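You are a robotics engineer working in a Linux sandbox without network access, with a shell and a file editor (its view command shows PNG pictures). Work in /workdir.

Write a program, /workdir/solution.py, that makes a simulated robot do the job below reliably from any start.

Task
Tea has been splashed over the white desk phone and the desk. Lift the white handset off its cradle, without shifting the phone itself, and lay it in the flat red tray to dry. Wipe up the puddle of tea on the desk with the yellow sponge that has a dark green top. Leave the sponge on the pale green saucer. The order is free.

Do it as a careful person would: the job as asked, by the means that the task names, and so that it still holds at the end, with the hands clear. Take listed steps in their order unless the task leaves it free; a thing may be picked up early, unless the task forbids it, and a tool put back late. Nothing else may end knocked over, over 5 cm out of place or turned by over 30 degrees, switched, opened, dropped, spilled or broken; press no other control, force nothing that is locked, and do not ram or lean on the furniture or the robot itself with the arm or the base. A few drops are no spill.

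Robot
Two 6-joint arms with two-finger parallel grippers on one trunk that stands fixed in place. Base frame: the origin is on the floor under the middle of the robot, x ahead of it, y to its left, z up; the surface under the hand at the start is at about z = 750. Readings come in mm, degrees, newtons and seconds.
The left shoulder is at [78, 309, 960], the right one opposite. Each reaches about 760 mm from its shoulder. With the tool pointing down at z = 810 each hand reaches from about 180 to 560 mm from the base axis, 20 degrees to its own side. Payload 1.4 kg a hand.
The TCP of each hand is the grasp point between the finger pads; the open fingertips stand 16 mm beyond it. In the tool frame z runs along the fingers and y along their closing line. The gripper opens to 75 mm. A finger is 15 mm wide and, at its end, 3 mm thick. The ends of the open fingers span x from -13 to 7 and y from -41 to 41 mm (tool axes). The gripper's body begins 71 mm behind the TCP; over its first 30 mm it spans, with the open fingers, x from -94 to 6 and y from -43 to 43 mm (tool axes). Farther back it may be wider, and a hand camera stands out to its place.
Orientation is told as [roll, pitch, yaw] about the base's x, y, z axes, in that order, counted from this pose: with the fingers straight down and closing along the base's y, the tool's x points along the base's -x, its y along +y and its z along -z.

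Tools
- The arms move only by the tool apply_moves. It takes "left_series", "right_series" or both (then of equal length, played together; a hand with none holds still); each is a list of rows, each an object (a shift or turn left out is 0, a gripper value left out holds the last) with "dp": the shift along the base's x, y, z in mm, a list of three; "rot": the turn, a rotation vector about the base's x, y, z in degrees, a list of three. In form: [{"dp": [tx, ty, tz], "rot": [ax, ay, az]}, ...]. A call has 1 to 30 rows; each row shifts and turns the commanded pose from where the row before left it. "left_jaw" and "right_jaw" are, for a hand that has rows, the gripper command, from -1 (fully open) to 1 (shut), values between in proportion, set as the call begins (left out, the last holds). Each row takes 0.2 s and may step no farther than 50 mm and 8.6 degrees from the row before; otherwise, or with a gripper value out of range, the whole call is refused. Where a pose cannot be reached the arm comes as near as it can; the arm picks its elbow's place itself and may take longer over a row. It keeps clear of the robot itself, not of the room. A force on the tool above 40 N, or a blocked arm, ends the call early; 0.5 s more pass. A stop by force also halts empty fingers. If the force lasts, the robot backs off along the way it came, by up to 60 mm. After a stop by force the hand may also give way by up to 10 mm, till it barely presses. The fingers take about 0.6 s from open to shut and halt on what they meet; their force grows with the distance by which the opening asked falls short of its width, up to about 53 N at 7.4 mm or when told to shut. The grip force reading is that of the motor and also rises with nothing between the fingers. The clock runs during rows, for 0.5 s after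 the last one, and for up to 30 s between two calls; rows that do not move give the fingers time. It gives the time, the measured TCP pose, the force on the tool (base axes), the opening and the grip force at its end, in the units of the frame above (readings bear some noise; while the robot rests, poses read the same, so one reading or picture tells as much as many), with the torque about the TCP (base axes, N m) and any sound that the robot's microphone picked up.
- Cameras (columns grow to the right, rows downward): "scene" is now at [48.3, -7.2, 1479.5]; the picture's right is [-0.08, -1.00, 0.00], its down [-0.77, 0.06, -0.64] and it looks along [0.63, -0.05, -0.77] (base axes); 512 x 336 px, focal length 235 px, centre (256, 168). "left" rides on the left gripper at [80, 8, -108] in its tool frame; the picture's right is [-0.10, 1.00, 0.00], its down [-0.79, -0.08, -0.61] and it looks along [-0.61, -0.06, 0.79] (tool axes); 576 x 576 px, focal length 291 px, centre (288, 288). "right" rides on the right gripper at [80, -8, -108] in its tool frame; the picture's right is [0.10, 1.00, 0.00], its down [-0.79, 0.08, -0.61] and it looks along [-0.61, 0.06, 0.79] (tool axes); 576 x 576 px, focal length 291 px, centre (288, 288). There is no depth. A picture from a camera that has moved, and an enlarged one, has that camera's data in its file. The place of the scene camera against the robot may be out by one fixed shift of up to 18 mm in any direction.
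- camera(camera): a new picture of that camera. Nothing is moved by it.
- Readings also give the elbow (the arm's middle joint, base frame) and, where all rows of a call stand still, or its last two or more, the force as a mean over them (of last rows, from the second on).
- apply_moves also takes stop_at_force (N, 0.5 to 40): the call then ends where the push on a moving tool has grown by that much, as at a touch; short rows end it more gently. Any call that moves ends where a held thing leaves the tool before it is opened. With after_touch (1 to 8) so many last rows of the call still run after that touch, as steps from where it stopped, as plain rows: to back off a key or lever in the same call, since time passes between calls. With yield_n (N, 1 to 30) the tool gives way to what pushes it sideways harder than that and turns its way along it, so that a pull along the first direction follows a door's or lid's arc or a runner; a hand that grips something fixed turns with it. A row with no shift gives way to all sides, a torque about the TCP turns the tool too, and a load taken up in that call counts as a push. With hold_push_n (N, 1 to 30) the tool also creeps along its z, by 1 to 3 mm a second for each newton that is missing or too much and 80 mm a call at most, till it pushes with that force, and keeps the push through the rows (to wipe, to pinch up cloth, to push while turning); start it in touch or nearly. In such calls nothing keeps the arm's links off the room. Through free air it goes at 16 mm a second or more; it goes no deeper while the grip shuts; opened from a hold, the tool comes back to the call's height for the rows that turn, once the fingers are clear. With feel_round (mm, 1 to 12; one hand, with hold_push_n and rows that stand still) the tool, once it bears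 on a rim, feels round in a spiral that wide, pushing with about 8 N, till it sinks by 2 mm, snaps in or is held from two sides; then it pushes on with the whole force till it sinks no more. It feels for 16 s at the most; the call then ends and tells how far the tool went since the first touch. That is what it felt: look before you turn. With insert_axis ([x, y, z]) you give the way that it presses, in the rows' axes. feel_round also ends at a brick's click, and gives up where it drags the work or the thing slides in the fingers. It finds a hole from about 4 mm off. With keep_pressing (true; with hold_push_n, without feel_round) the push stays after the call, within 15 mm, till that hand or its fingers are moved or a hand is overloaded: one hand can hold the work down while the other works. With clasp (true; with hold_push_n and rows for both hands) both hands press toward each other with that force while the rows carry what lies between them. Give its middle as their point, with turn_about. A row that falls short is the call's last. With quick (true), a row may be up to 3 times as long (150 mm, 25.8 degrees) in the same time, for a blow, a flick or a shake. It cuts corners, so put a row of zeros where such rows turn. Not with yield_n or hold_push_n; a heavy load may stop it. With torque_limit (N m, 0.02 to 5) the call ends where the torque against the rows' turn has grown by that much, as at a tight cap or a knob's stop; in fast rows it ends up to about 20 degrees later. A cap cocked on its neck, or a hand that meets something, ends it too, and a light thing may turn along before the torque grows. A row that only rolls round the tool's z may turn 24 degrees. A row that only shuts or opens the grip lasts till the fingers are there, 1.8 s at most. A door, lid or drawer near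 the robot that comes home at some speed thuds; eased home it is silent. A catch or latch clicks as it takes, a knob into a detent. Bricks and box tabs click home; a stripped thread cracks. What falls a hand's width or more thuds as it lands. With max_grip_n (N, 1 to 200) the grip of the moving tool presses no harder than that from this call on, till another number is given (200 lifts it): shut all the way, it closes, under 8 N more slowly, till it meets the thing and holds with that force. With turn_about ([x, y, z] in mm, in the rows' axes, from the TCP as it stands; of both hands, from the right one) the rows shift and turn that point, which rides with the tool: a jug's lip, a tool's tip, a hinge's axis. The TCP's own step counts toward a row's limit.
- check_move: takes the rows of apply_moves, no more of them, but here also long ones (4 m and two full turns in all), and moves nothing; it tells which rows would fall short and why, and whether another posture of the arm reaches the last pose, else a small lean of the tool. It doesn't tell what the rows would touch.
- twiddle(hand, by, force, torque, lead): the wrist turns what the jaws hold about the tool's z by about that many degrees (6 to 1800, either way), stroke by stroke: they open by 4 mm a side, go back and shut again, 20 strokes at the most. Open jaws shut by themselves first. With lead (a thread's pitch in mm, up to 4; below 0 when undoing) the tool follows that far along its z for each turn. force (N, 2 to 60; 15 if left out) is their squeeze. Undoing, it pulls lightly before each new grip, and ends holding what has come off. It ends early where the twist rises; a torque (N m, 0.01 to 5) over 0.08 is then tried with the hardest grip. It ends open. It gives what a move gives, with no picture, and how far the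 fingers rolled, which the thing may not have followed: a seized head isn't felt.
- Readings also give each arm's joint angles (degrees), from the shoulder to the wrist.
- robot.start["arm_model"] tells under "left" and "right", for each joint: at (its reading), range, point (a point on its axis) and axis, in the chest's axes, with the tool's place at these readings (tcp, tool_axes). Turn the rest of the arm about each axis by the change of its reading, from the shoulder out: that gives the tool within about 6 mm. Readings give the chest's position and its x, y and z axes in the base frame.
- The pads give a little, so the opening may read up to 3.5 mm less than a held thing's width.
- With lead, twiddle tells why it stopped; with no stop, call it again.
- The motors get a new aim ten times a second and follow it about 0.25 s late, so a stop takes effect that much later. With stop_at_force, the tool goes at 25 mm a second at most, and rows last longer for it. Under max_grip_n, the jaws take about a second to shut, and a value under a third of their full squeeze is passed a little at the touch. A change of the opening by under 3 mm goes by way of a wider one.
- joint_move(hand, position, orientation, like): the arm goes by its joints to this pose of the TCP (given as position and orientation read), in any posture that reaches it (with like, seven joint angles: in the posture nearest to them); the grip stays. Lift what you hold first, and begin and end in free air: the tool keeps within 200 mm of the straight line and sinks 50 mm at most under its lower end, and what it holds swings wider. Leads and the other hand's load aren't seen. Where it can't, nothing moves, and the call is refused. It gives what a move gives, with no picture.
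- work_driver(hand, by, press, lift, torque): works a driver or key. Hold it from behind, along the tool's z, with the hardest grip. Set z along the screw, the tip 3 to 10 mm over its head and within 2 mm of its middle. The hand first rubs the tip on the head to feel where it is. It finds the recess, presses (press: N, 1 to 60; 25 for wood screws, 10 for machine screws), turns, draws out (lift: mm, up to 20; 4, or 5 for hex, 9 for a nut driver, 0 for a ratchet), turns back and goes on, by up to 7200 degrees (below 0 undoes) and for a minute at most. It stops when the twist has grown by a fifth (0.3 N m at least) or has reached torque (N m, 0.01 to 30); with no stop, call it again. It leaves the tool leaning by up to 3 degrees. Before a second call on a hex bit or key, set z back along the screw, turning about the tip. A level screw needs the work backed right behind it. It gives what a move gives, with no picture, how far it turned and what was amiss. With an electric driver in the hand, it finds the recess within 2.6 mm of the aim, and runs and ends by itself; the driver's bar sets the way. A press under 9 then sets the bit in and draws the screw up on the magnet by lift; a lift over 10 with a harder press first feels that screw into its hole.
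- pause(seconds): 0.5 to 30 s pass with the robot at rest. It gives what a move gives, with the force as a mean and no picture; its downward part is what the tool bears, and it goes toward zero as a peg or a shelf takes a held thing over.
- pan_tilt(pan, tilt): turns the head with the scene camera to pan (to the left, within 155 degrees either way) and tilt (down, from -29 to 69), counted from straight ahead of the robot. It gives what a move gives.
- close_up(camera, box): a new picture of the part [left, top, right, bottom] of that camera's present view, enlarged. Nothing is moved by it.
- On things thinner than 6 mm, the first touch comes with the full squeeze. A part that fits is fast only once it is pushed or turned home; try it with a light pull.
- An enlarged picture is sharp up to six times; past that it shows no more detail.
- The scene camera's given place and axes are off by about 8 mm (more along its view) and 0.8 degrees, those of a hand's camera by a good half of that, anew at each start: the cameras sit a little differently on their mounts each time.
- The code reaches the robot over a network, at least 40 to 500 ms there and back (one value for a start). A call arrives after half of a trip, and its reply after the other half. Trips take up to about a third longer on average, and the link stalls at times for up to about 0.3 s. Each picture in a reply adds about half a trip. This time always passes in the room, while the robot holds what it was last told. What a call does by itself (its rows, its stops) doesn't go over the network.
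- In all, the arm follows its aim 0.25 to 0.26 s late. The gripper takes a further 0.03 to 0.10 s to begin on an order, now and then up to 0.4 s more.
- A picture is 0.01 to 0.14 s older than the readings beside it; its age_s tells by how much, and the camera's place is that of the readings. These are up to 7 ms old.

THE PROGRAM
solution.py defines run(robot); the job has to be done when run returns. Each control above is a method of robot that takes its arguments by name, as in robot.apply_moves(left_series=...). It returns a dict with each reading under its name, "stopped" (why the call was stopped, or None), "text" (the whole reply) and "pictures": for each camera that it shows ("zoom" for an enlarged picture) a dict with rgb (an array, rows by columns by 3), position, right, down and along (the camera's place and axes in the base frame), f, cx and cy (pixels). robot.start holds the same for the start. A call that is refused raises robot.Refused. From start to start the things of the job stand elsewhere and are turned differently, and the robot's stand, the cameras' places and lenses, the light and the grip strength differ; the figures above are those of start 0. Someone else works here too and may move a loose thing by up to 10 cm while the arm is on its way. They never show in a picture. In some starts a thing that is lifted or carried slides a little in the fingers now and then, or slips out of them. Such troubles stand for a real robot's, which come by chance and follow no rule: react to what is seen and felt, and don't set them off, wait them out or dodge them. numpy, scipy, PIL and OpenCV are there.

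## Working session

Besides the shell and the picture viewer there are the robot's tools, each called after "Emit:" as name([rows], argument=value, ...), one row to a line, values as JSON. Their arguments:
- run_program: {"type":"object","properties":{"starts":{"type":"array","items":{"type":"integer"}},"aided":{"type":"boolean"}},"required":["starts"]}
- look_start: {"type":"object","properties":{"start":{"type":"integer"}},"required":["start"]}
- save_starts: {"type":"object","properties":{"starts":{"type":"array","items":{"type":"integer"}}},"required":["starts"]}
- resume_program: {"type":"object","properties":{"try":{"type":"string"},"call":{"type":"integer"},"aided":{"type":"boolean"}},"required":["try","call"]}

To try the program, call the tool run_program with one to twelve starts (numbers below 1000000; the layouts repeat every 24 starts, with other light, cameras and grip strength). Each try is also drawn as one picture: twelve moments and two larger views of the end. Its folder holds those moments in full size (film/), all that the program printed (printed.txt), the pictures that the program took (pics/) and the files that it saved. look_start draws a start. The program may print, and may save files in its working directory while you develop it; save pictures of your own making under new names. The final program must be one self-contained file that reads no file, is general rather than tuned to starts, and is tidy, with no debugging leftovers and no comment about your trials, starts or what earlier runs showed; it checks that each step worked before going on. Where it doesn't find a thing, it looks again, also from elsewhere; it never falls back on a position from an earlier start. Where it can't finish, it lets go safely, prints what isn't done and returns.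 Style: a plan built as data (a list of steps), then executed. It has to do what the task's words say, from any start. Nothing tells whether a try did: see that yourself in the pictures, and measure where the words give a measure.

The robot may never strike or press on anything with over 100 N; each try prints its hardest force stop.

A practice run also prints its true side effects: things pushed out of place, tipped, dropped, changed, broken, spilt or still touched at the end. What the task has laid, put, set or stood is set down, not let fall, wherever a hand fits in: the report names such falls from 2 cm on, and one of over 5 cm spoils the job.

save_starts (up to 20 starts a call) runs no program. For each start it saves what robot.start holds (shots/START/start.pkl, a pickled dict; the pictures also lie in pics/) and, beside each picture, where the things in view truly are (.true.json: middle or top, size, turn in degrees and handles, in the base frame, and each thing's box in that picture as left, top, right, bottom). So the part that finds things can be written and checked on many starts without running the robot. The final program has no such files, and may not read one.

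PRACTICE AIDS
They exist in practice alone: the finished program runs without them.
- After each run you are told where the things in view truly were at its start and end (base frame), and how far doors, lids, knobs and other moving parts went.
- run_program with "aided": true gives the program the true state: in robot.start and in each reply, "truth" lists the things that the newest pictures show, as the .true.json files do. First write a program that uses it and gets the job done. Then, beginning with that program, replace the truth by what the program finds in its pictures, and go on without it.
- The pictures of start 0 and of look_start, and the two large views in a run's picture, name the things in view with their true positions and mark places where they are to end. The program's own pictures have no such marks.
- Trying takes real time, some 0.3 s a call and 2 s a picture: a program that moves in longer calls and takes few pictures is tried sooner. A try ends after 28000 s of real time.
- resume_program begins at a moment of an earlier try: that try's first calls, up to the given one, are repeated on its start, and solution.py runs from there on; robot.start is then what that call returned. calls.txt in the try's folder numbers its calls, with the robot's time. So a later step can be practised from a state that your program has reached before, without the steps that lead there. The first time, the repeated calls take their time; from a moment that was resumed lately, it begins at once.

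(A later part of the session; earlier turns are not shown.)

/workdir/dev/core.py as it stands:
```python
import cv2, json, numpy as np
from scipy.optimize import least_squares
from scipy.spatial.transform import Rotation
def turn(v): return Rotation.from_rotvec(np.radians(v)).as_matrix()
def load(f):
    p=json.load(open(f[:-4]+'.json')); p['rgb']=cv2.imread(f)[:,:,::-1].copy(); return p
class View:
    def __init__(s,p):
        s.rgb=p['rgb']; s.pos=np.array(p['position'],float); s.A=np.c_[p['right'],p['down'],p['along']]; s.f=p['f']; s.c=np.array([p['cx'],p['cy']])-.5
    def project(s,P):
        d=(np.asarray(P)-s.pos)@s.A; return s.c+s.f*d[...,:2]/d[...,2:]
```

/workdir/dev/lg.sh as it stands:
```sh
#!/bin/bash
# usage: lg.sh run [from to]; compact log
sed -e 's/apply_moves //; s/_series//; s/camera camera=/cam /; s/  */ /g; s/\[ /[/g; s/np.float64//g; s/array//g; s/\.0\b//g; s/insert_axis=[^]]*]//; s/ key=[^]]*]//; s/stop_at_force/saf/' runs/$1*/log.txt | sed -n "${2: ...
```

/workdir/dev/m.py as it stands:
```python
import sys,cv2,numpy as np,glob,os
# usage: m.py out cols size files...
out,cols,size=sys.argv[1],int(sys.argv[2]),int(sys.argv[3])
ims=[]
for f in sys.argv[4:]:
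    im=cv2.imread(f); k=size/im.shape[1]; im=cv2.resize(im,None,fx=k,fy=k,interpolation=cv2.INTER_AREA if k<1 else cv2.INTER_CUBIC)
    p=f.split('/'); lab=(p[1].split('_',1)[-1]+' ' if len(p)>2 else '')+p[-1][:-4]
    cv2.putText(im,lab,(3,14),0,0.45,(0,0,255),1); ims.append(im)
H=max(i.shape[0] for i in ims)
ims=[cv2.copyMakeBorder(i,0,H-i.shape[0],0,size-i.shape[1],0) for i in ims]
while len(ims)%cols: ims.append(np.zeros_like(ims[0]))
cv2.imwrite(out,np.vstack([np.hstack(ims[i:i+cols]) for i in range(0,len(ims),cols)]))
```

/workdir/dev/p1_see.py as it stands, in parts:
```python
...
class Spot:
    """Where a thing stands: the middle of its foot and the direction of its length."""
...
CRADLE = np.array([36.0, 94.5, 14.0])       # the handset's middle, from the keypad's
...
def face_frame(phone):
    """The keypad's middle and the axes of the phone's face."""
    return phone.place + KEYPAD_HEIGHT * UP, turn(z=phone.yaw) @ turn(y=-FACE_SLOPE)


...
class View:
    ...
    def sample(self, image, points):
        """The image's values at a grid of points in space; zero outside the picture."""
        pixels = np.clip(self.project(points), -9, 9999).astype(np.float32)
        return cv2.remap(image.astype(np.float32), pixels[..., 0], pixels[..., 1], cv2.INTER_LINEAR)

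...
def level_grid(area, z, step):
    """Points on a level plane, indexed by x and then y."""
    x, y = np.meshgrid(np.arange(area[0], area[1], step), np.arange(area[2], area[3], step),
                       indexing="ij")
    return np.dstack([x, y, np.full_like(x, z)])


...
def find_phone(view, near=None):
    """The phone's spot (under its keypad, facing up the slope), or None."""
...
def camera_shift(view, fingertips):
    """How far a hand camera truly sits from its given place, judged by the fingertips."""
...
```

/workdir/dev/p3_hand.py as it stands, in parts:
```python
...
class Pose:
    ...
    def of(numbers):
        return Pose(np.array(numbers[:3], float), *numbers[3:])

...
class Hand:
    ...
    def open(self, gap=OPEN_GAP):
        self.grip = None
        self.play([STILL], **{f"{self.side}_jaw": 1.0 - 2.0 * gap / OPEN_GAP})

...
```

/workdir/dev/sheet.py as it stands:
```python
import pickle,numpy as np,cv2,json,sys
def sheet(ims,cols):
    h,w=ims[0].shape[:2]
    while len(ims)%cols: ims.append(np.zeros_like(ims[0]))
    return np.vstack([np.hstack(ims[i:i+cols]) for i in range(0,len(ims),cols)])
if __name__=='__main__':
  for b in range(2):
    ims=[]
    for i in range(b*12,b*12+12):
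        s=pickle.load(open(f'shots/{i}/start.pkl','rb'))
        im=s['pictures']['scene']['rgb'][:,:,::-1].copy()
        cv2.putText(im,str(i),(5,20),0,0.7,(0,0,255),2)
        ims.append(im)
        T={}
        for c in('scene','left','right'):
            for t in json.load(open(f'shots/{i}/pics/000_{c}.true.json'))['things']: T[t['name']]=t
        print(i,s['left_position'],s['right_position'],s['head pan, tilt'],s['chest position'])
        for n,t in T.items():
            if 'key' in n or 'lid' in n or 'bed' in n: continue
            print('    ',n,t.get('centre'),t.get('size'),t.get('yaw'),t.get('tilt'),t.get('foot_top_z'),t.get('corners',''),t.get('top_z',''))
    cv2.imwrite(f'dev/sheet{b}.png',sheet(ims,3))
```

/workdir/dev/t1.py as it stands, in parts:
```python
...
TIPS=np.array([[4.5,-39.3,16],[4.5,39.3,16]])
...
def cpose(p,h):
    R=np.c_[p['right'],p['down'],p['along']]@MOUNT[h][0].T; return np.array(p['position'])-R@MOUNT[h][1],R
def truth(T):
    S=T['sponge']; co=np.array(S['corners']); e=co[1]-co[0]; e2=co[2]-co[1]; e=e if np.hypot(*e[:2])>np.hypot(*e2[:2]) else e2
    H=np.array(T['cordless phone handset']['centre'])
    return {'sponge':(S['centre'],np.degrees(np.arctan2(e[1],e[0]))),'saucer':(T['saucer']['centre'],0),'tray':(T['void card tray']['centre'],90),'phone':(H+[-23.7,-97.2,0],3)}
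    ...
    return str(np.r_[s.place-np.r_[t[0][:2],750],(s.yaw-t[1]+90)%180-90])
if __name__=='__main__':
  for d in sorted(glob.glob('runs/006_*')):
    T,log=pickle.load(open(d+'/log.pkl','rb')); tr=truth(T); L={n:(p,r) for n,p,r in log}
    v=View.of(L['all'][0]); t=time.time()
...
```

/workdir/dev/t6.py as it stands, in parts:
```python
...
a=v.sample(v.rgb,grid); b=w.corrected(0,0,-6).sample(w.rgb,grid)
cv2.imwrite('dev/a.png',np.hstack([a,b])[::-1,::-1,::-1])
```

```bash
cd /workdir; dev/lg.sh 009 24 200 | grep -v "^[0-9]* cam scene" | sed 's/handset=\[569, 225, 811\] y-87 t13//; s/saucer=\[477, -310, 756\]//; s/tray=\[600, -120, 756\] y-90 t0//; s/ -> t[0-9.]*//'
```

```text
 find_thing sponge (([474.8, -102.1, 755.5]), (70.8))
15 right=5r [0. -2.4 -32.2] [474. -104.4 781.7] [70.9 28.1 0.2] F[-3.3, -0.4, 3.4] gap75 f0.1
16 right=3r [0. 0. 0.] max_grip_n=11 right_jaw=1 [474.6 -104.1 781.9] [71.1 28.4 0.2] F[0.8, 0, 2.3] gap42.4 f6.4
17 right=5r [0. 0. 35.] [468. -107.4 802.3] [71.1 27.1 1.7] F[0.8, 0.4, -1.4] gap38.4 f6.6
18 right=2r [0. 0. 14.6] [467.7 -107.7 816.6] [71.1 27.1 1.8] F[1.7, 0.8, -3] gap38.4 f7.2
19 right=8r [-46.5 142.5 -15.1] [425.2 34.2 812.4] [48.4 27.9 0.7] F[-3.1, -2.9, 0.2] gap38.4 f7
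20 right=4r [0. 0. -22.] [426.7 37.7 794.8] [48.3 28.5 0.7] F[-2.5, -3.5, 2.4] gap38.4 f6.7
21 right=4r [0.6 -0.2 -21.8] [428.5 38.9 783.6] [48. 28.5 0.4] F[-3.4, -3.5, 5.2] gap38.6 f8.1
22 right=11r [-70.1 -76.8 0. ] [377.2 -17.6 783.8] [47.3 33.8 -0.3] F[3.9, 4.8, 2.2] gap38.6 f8
23 right=3r [2. 1. 47.2] [353.4 -41.2 806.5] [47.6 26.8 0.1] F[-0.7, -0.1, -2] gap38.3 f7
24 cam right  sponge=[357, -48, 786] top806  
25 right=6r [49.6 100.2 -4.2] [407. 59.4 811.8] [47.5 27.9 0.1] F[-6.3, -7.4, 0] gap38.3 f7.2
26 right=4r [0. 0. -22.] [408.7 62.1 794. ] [47.5 28.1 0.1] F[0.5, -0.4, 1.7] gap38.3 f6.7
27 right=4r [0.2 -0.3 -21. ] [410.6 63.4 783.9] [47.5 28.5 0.1] F[-1.3, -1.7, 5.4] gap38.7 f7.6
28 right=12r [-74.1 -81.3 0. ] [354.1 1.7 784.8] [47.3 33.9 0. ] F[3.7, 5.7, 0.6] gap38.7 f7.5
29 right=3r [1.8 1.3 47.2] [331.1 -23.4 806.9] [47.6 26.8 0. ] F[-3.7, -1.8, -2.3] gap38.7 f6.4
30 cam right  sponge=[336, -31, 786] top806  
31 right=7r [68. 119.8 -4.2] [403.4 98.2 812.3] [47.8 28. 0.2] F[-4.8, -7.3, 0.7] gap38.7 f7.3
32 right=4r [0. 0. -22.] [404.7 100.8 794.4] [47.6 27.9 0.1] F[0, -0.1, 1.7] gap38.7 f6.9
33 right=4r [-0.1 0.8 -21.4] [405.7 102.5 785.2] [47.5 28.4 0.1] F[-1, 0, 6.3] gap38.7 f7.9
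34 right=14r [-89. -97.5 0. ] [334.6 26.5 784.8] [47.5 34.2 0.4] F[1.4, 1.7, 2.7] gap38.7 f7.6
35 right=3r [1.9 0.4 47.6] [312. -1.8 806. ] [47.4 26.8 0.1] F[0.7, -0.9, -3.7] gap38.4 f7.1
36 cam right  sponge=[319, -12, 784] top804 
37 right=7r [64.9 117.3 -4.6] [379.9 118.3 811.9] [47.6 27.6 -0.2] F[-4.8, -8.6, 0.4] gap38.4 f6.9
38 right=4r [0. 0. -22.] [381.8 121.5 793.9] [47.7 27.7 -0.2] F[0.6, 0.6, 1.4] gap38.4 f6.2
39 right=3r [0.6 0.3 -20.9] [383.6 123.2 784.9] [47.4 28.7 0.2] F[-1.7, -2.1, 6.4] gap38.3 f8
40 right=14r [-89. -97.5 0. ] [311.9 49. 785.3] [47.2 34.7 1.2] F[4.2, 4.5, 2.5] gap38.3 f8
41 right=3r [1.3 0.1 47.5] [291. 18.2 806.2] [47.3 26.9 0. ] F[0.4, -0.5, -2.7] gap38.2 f6.6
42 cam right  sponge=[299, 7, 784] top804 
43 right=11r [60.9 -196.7 -8. ] [352.3 -175.5 802.8] [19.8 27.3 -0.2] F[1.5, 2.5, -2] gap38.2 f7.3
45 close_up camera=scene box=[166, 140, 279, 243]  sponge=[356, -179, 783] top803 
patches []
===== leave the sponge on the saucer
46 right=9r [117.4 -124.6 12. ] [469.7 -297.7 818.8] [0.9 28.3 -0.1] F[-4.1, 0.7, 1] gap38.2 f6.5
47 right=1r [-1.3 -0.1 15.5] [464. -297.5 823.3] [0.7 26.2 0. ] F[-5.1, -0.6, -2.2] gap38.2 f6.6
48 right=4r [0. 0. -22.] [470.7 -298.3 814.5] [0.5 28. 0.1] F[-2.7, 0.3, 2.1] gap38.2 f6.5
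49 cam right  sponge=[473, -297, 796] top816  
 find_thing saucer (([480.1, -310.2, 751.1]), (-5.3))
50 right=2r [6.4 -11.9 26.6] [470.2 -310.6 829. ] [-0.1 26.4 -0.1] F[0.7, 0, -4] gap38.2 f7
51 right=4r [0. 0. -22.] [476.8 -310.7 819.6] [-0.1 27.9 -0.1] F[-0.1, 0.4, 1.7] gap38.2 f6.8
52 cam right  sponge=[479, -309, 801] top821  
 find_thing saucer (([480.4, -311.9, 751.7]), (-4.1))
53 right=5r [0.6 -1.2 -33.9] [480.6 -311. 793.2] [0.1 28.6 -0.2] F[-1.6, 0.4, 5.3] gap38.5 f7.4
54 right=1r [0. 0. 0.] right_jaw=-1 [479.9 -311.1 790.7] [0.4 28.6 -0.1] F[-0.9, 1, 3.8] gap75.1 f0
55 right=6r [0. 0. 45.] [472.1 -311.4 818.8] [0.4 26.7 -0.1] F[3.6, 0.4, -4.4] gap75.1 f0.1
56 right=3r [0. 0. 16.9] [472. -311.3 835.6] [0.4 26.7 -0.1] F[0.1, 0.6, -1.9] gap75.1 f0.1
57 right=1r [0. 0. 0.] right_jaw=-1 [472.5 -311.3 835.9] [0.4 26.8 -0.1] F[-0.6, 1, -1.6] gap75.1 f0
58 cam right  sponge=[483, -310, 778] top794  
59 right=14r [-247.6 -109.8 166. ] [226.8 -420.7 1006.6] [-20.3 -0. -0.2] F[-4.1, 3.2, -4] gap75.1 f0
61 close_up camera=scene box=[95, 94, 446, 270]  sponge=[483, -310, 778] top794 
 find_thing sponge (([482.7, -298. , 762. ]), (-0))
63 close_up camera=scene box=[95, 94, 446, 270]  sponge=[483, -310, 778] top794 
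 find_thing saucer None
64 pan_tilt pan=-22 tilt=52
66 close_up camera=scene box=[46, 109, 397, 336]  sponge=[483, -310, 778] top794 
 find_thing saucer None
67 pan_tilt pan=12 tilt=52
69 close_up camera=scene box=[134, 122, 512, 336]  sponge=[483, -310, 778] top794 
 find_thing saucer None
70 left=1r [0. 0. 0.] left_jaw=-1 [231. 419.7 1008.7] [20. -0. -0.2] F[0.7, -0.4, 0.3] gap75 f0
71 right=1r [0. 0. 0.] right_jaw=-1 [227.2 -420.8 1007.4] [-20.3 0.1 -0.3] F[-1.3, 1.3, -2.6] gap75.1 f0.1
===== lift the handset off its cradle
72 left=6r [70. -178.4 -50. ] [300.5 241.5 962. ] [4.3 10.5 -0.2] F[0.1, 0, 1.5] gap75 f0.1
73 left=10r [260.1 0. -19.3] [556.2 240.4 943.9] [4.5 28. -0.4] F[-7.1, 0, -1.9] gap75 f0
74 left=1r [0. 0. 0.] [556.2 240.4 943.9] [4.5 28. -0.4] F[-6.2, 0.6, -2.2] gap75 f0
75 left=4r [0. 0. -22.] [560.5 240.1 925.7] [4.4 28.6 -0.5] F[3.9, -1.5, 2.2] gap75 f0
76 cam left  sponge=[483, -310, 778] top794 
 find_phone (([546.8, 132.7, 746.2]), (2.8))
77 left=2r [7.8 -11.7 -43.8] [568.9 231.9 882.4] [3.3 27.9 0. ] F[0.1, 0.8, 2.6] gap75 f0.2
78 left=4r [0. 0. -22.] [569.7 230.9 860.9] [3.1 28. 0. ] F[4.6, -0.8, 2.7] gap75 f0.1
79 cam left  sponge=[483, -310, 778] top794 
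 find_phone (([546.1, 125.8, 749.3]), (3.2))
80 left=1r [-2.8 -9.3 24.1] [562. 222.2 866.5] [2.5 26. 0.4] F[-4.4, 1.6, -3.6] gap75 f0
81 left=4r [0. 0. -22.] [565.8 221.4 859.1] [2.5 27.5 0.2] F[1.7, 0, 1.9] gap75 f0
82 cam left  sponge=[483, -310, 778] top794 
 find_phone (([546.5, 128.9, 747. ]), (2))
83 left=1r [3.4 2.9 23.6] [564.6 223.6 869. ] [2.6 26.8 0.4] F[-3.3, 0.4, -2.4] gap75 f0
84 left=4r [0. 0. -22.] [569.5 222.2 861.8] [2.5 28.4 0. ] F[-1.7, 1.6, 1.2] gap75 f0.1
85 cam left  sponge=[483, -310, 778] top794 
 find_phone (([547.5, 130.3, 747.6]), (2.1))
86 left=1r [0.6 3.5 21.5] [565.5 226.2 870.4] [2.2 26.8 0.4] F[-7.7, 0.8, -1.7] gap75 f0.1
87 left=4r [0. 0. -22.] [571. 226.2 864.4] [2.2 28.3 0.1] F[-3.3, 0.1, 1.7] gap75 f0
88 cam left  sponge=[483, -310, 778] top794 
 find_phone (([548.2, 130.5, 747. ]), (2.1))
89 left=7r [-0.3 -0.3 -43.7] [570.2 226.3 819.8] [2. 28.1 0.3] F[-7.9, 0.3, 1.4] gap75 f0.2
90 left=3r [0. 0. 0.] max_grip_n=30 left_jaw=1 [570.7 223.6 819.3] [1.8 28.1 -0.4] F[-4.8, -0.3, 0.6] gap59.1 f26.4
91 left=1r [0. 0. 0.] left_jaw=-1 [571.2 223.1 820. ] [1.8 28.2 -0.5] F[1.3, -0.1, 0.6] gap74.7 f0
92 left=7r [0. 0. 55.] [566.1 226. 856.4] [1.9 25.9 0. ] F[0.7, -0.3, -2.2] gap74.7 f0
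93 left=3r [0. 0. 18.6] [566.6 225.9 876.2] [1.9 26. 0. ] F[3.5, -1.6, -1.4] gap74.7 f0
94 right=1r [0. 0. 0.] right_jaw=-1 [227.7 -421.7 1008. ] [-20.4 0.2 -0.3] F[-0.1, 0.5, -0.3] gap75.1 f0.1
===== lay the handset in the tray
95 left=16r [-338.9 193.4 124. ] [227.6 420.3 1010.7] [19.9 0.3 0.5] F[-3.7, -2.8, -3.8] gap74.7 f0.1
96 pan_tilt pan=-6 tilt=58
98 close_up camera=scene box=[95, 94, 446, 270] handset=[570, 227, 811] y-87 t13 sponge=[483, -310, 778] top794 
 find_thing tray (([599.5, -104.7, 750. ]), (90.4))
```

```bash
cd /workdir; cat > dev/t7.py <<'E'
import sys; sys.path.insert(0,'dev')
from t1 import *
from core import load
from sheet import sheet
def items():
    for d in sorted(glob.glob('runs/006_*')):
        T,log=pickle.load(open(d+'/log.pkl','rb')); tr=truth(T); L={n:(p,r) for n,p,r in log}
        p=dict(L['lcal'][0]); p['rgb']=np.max([L[n][0]['rgb'] for n in ('lcal','phone1','phone2')]+[cv2.imread(d+f'/pics/000_left.png')[:,:,::-1]],0); pos,R=cpose(p,'left'); sh=R.T@camera_shift(View.of(p,pivot=pos),pos+TIPS@R.T)
        p=L['phone2'][0]; pos,R=cpose(p,'left'); v=View.of(p,R@sh,pos)
        yield d[9:],v,Spot(np.r_[tr['phone'][0][:2],750],3.)
if __name__=='__main__':
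    ims=[]
    for n,v,g in items():
        s=find_phone(v,g); o,A=face_frame(s); grid=level_grid((-90,95,-50,50),0,.5)
        im=v.sample(v.rgb,o+(grid+CRADLE+[0,0,16])@A.T)[::-1,::-1,::-1].clip(0,255).astype(np.uint8).copy()
        for y in(-18,18): im[::12,int(100+2*y)]=(0,0,255)
        for x in(-71,71): im[int(190-2*x),::6]=(0,0,255)
        cv2.putText(im,n,(3,14),0,.45,(0,0,255)); ims.append(im); print(n,s.place-g.place,s.yaw)
    cv2.imwrite('dev/a.png',sheet(ims,8))
E
python3 dev/t7.py
```

```text
start1 [-0.6  5.9 -4. ] -0.2981637135319613
start12 [8.1 2.3 3.4] 5.311577994422017
start15 [ 0.8  5.7 -4.8] 1.110614551537626
start16 [4.3 5.  1.5] 3.0393967819790952
start2 [ 0.8  6.3 -4.1] 1.4348222384626597
start3 [ 4.8 -0.9  1.3] 3.4157519982907516
start5 [ 7.   2.1 -3.5] 6.6947591175664645
start7 [-2.9  7.3 -5.7] -1.27489012683269
```

View /workdir/dev/a.png

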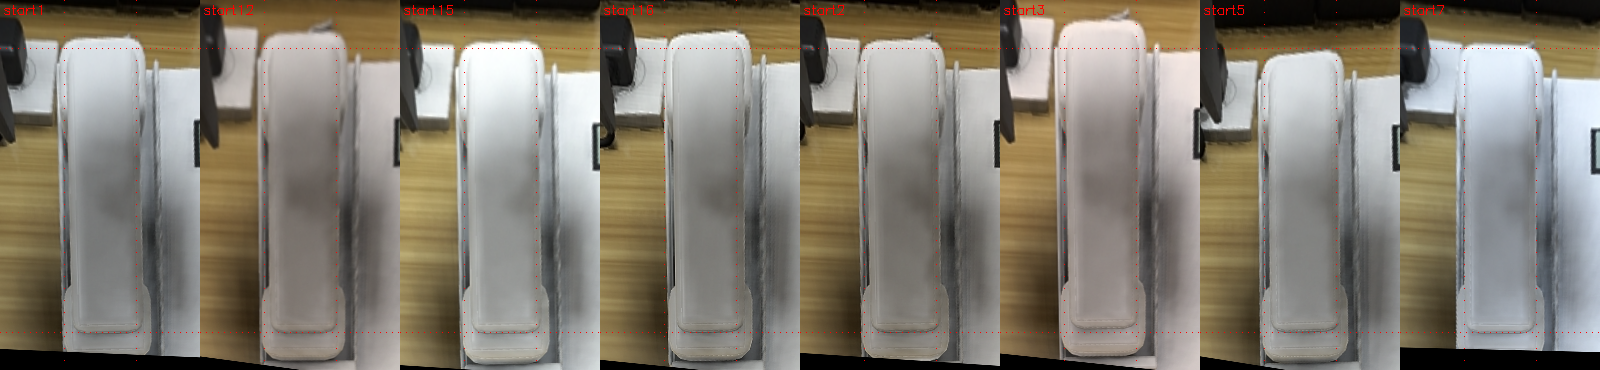

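```bash
cd /workdir; P=runs/009_start0/pics; ls $P | grep png | tr '\n' ' '; python3 dev/m.py dev/a.png 3 520 $(ls $P/*_right.png | tail -4) $(ls $P/*_zoom.png | sed -n '2,3p')
```

```text
000_left.png 000_right.png 000_scene.png 005_scene.png 006_zoom.png 009_right.png 013_right.png 017_right.png 030_right.png 037_right.png 045_right.png 052_right.png 055_scene.png 056_zoom.png 061_right.png 064_right.png 071_right.png 074_scene.png 075_zoom.png 076_scene.png 077_zoom.png 079_scene.png 080_zoom.png 082_scene.png 083_zoom.png 091_left.png 095_left.png 098_left.png 102_left.png 105_left.png 116_scene.png 117_zoom.png 
```

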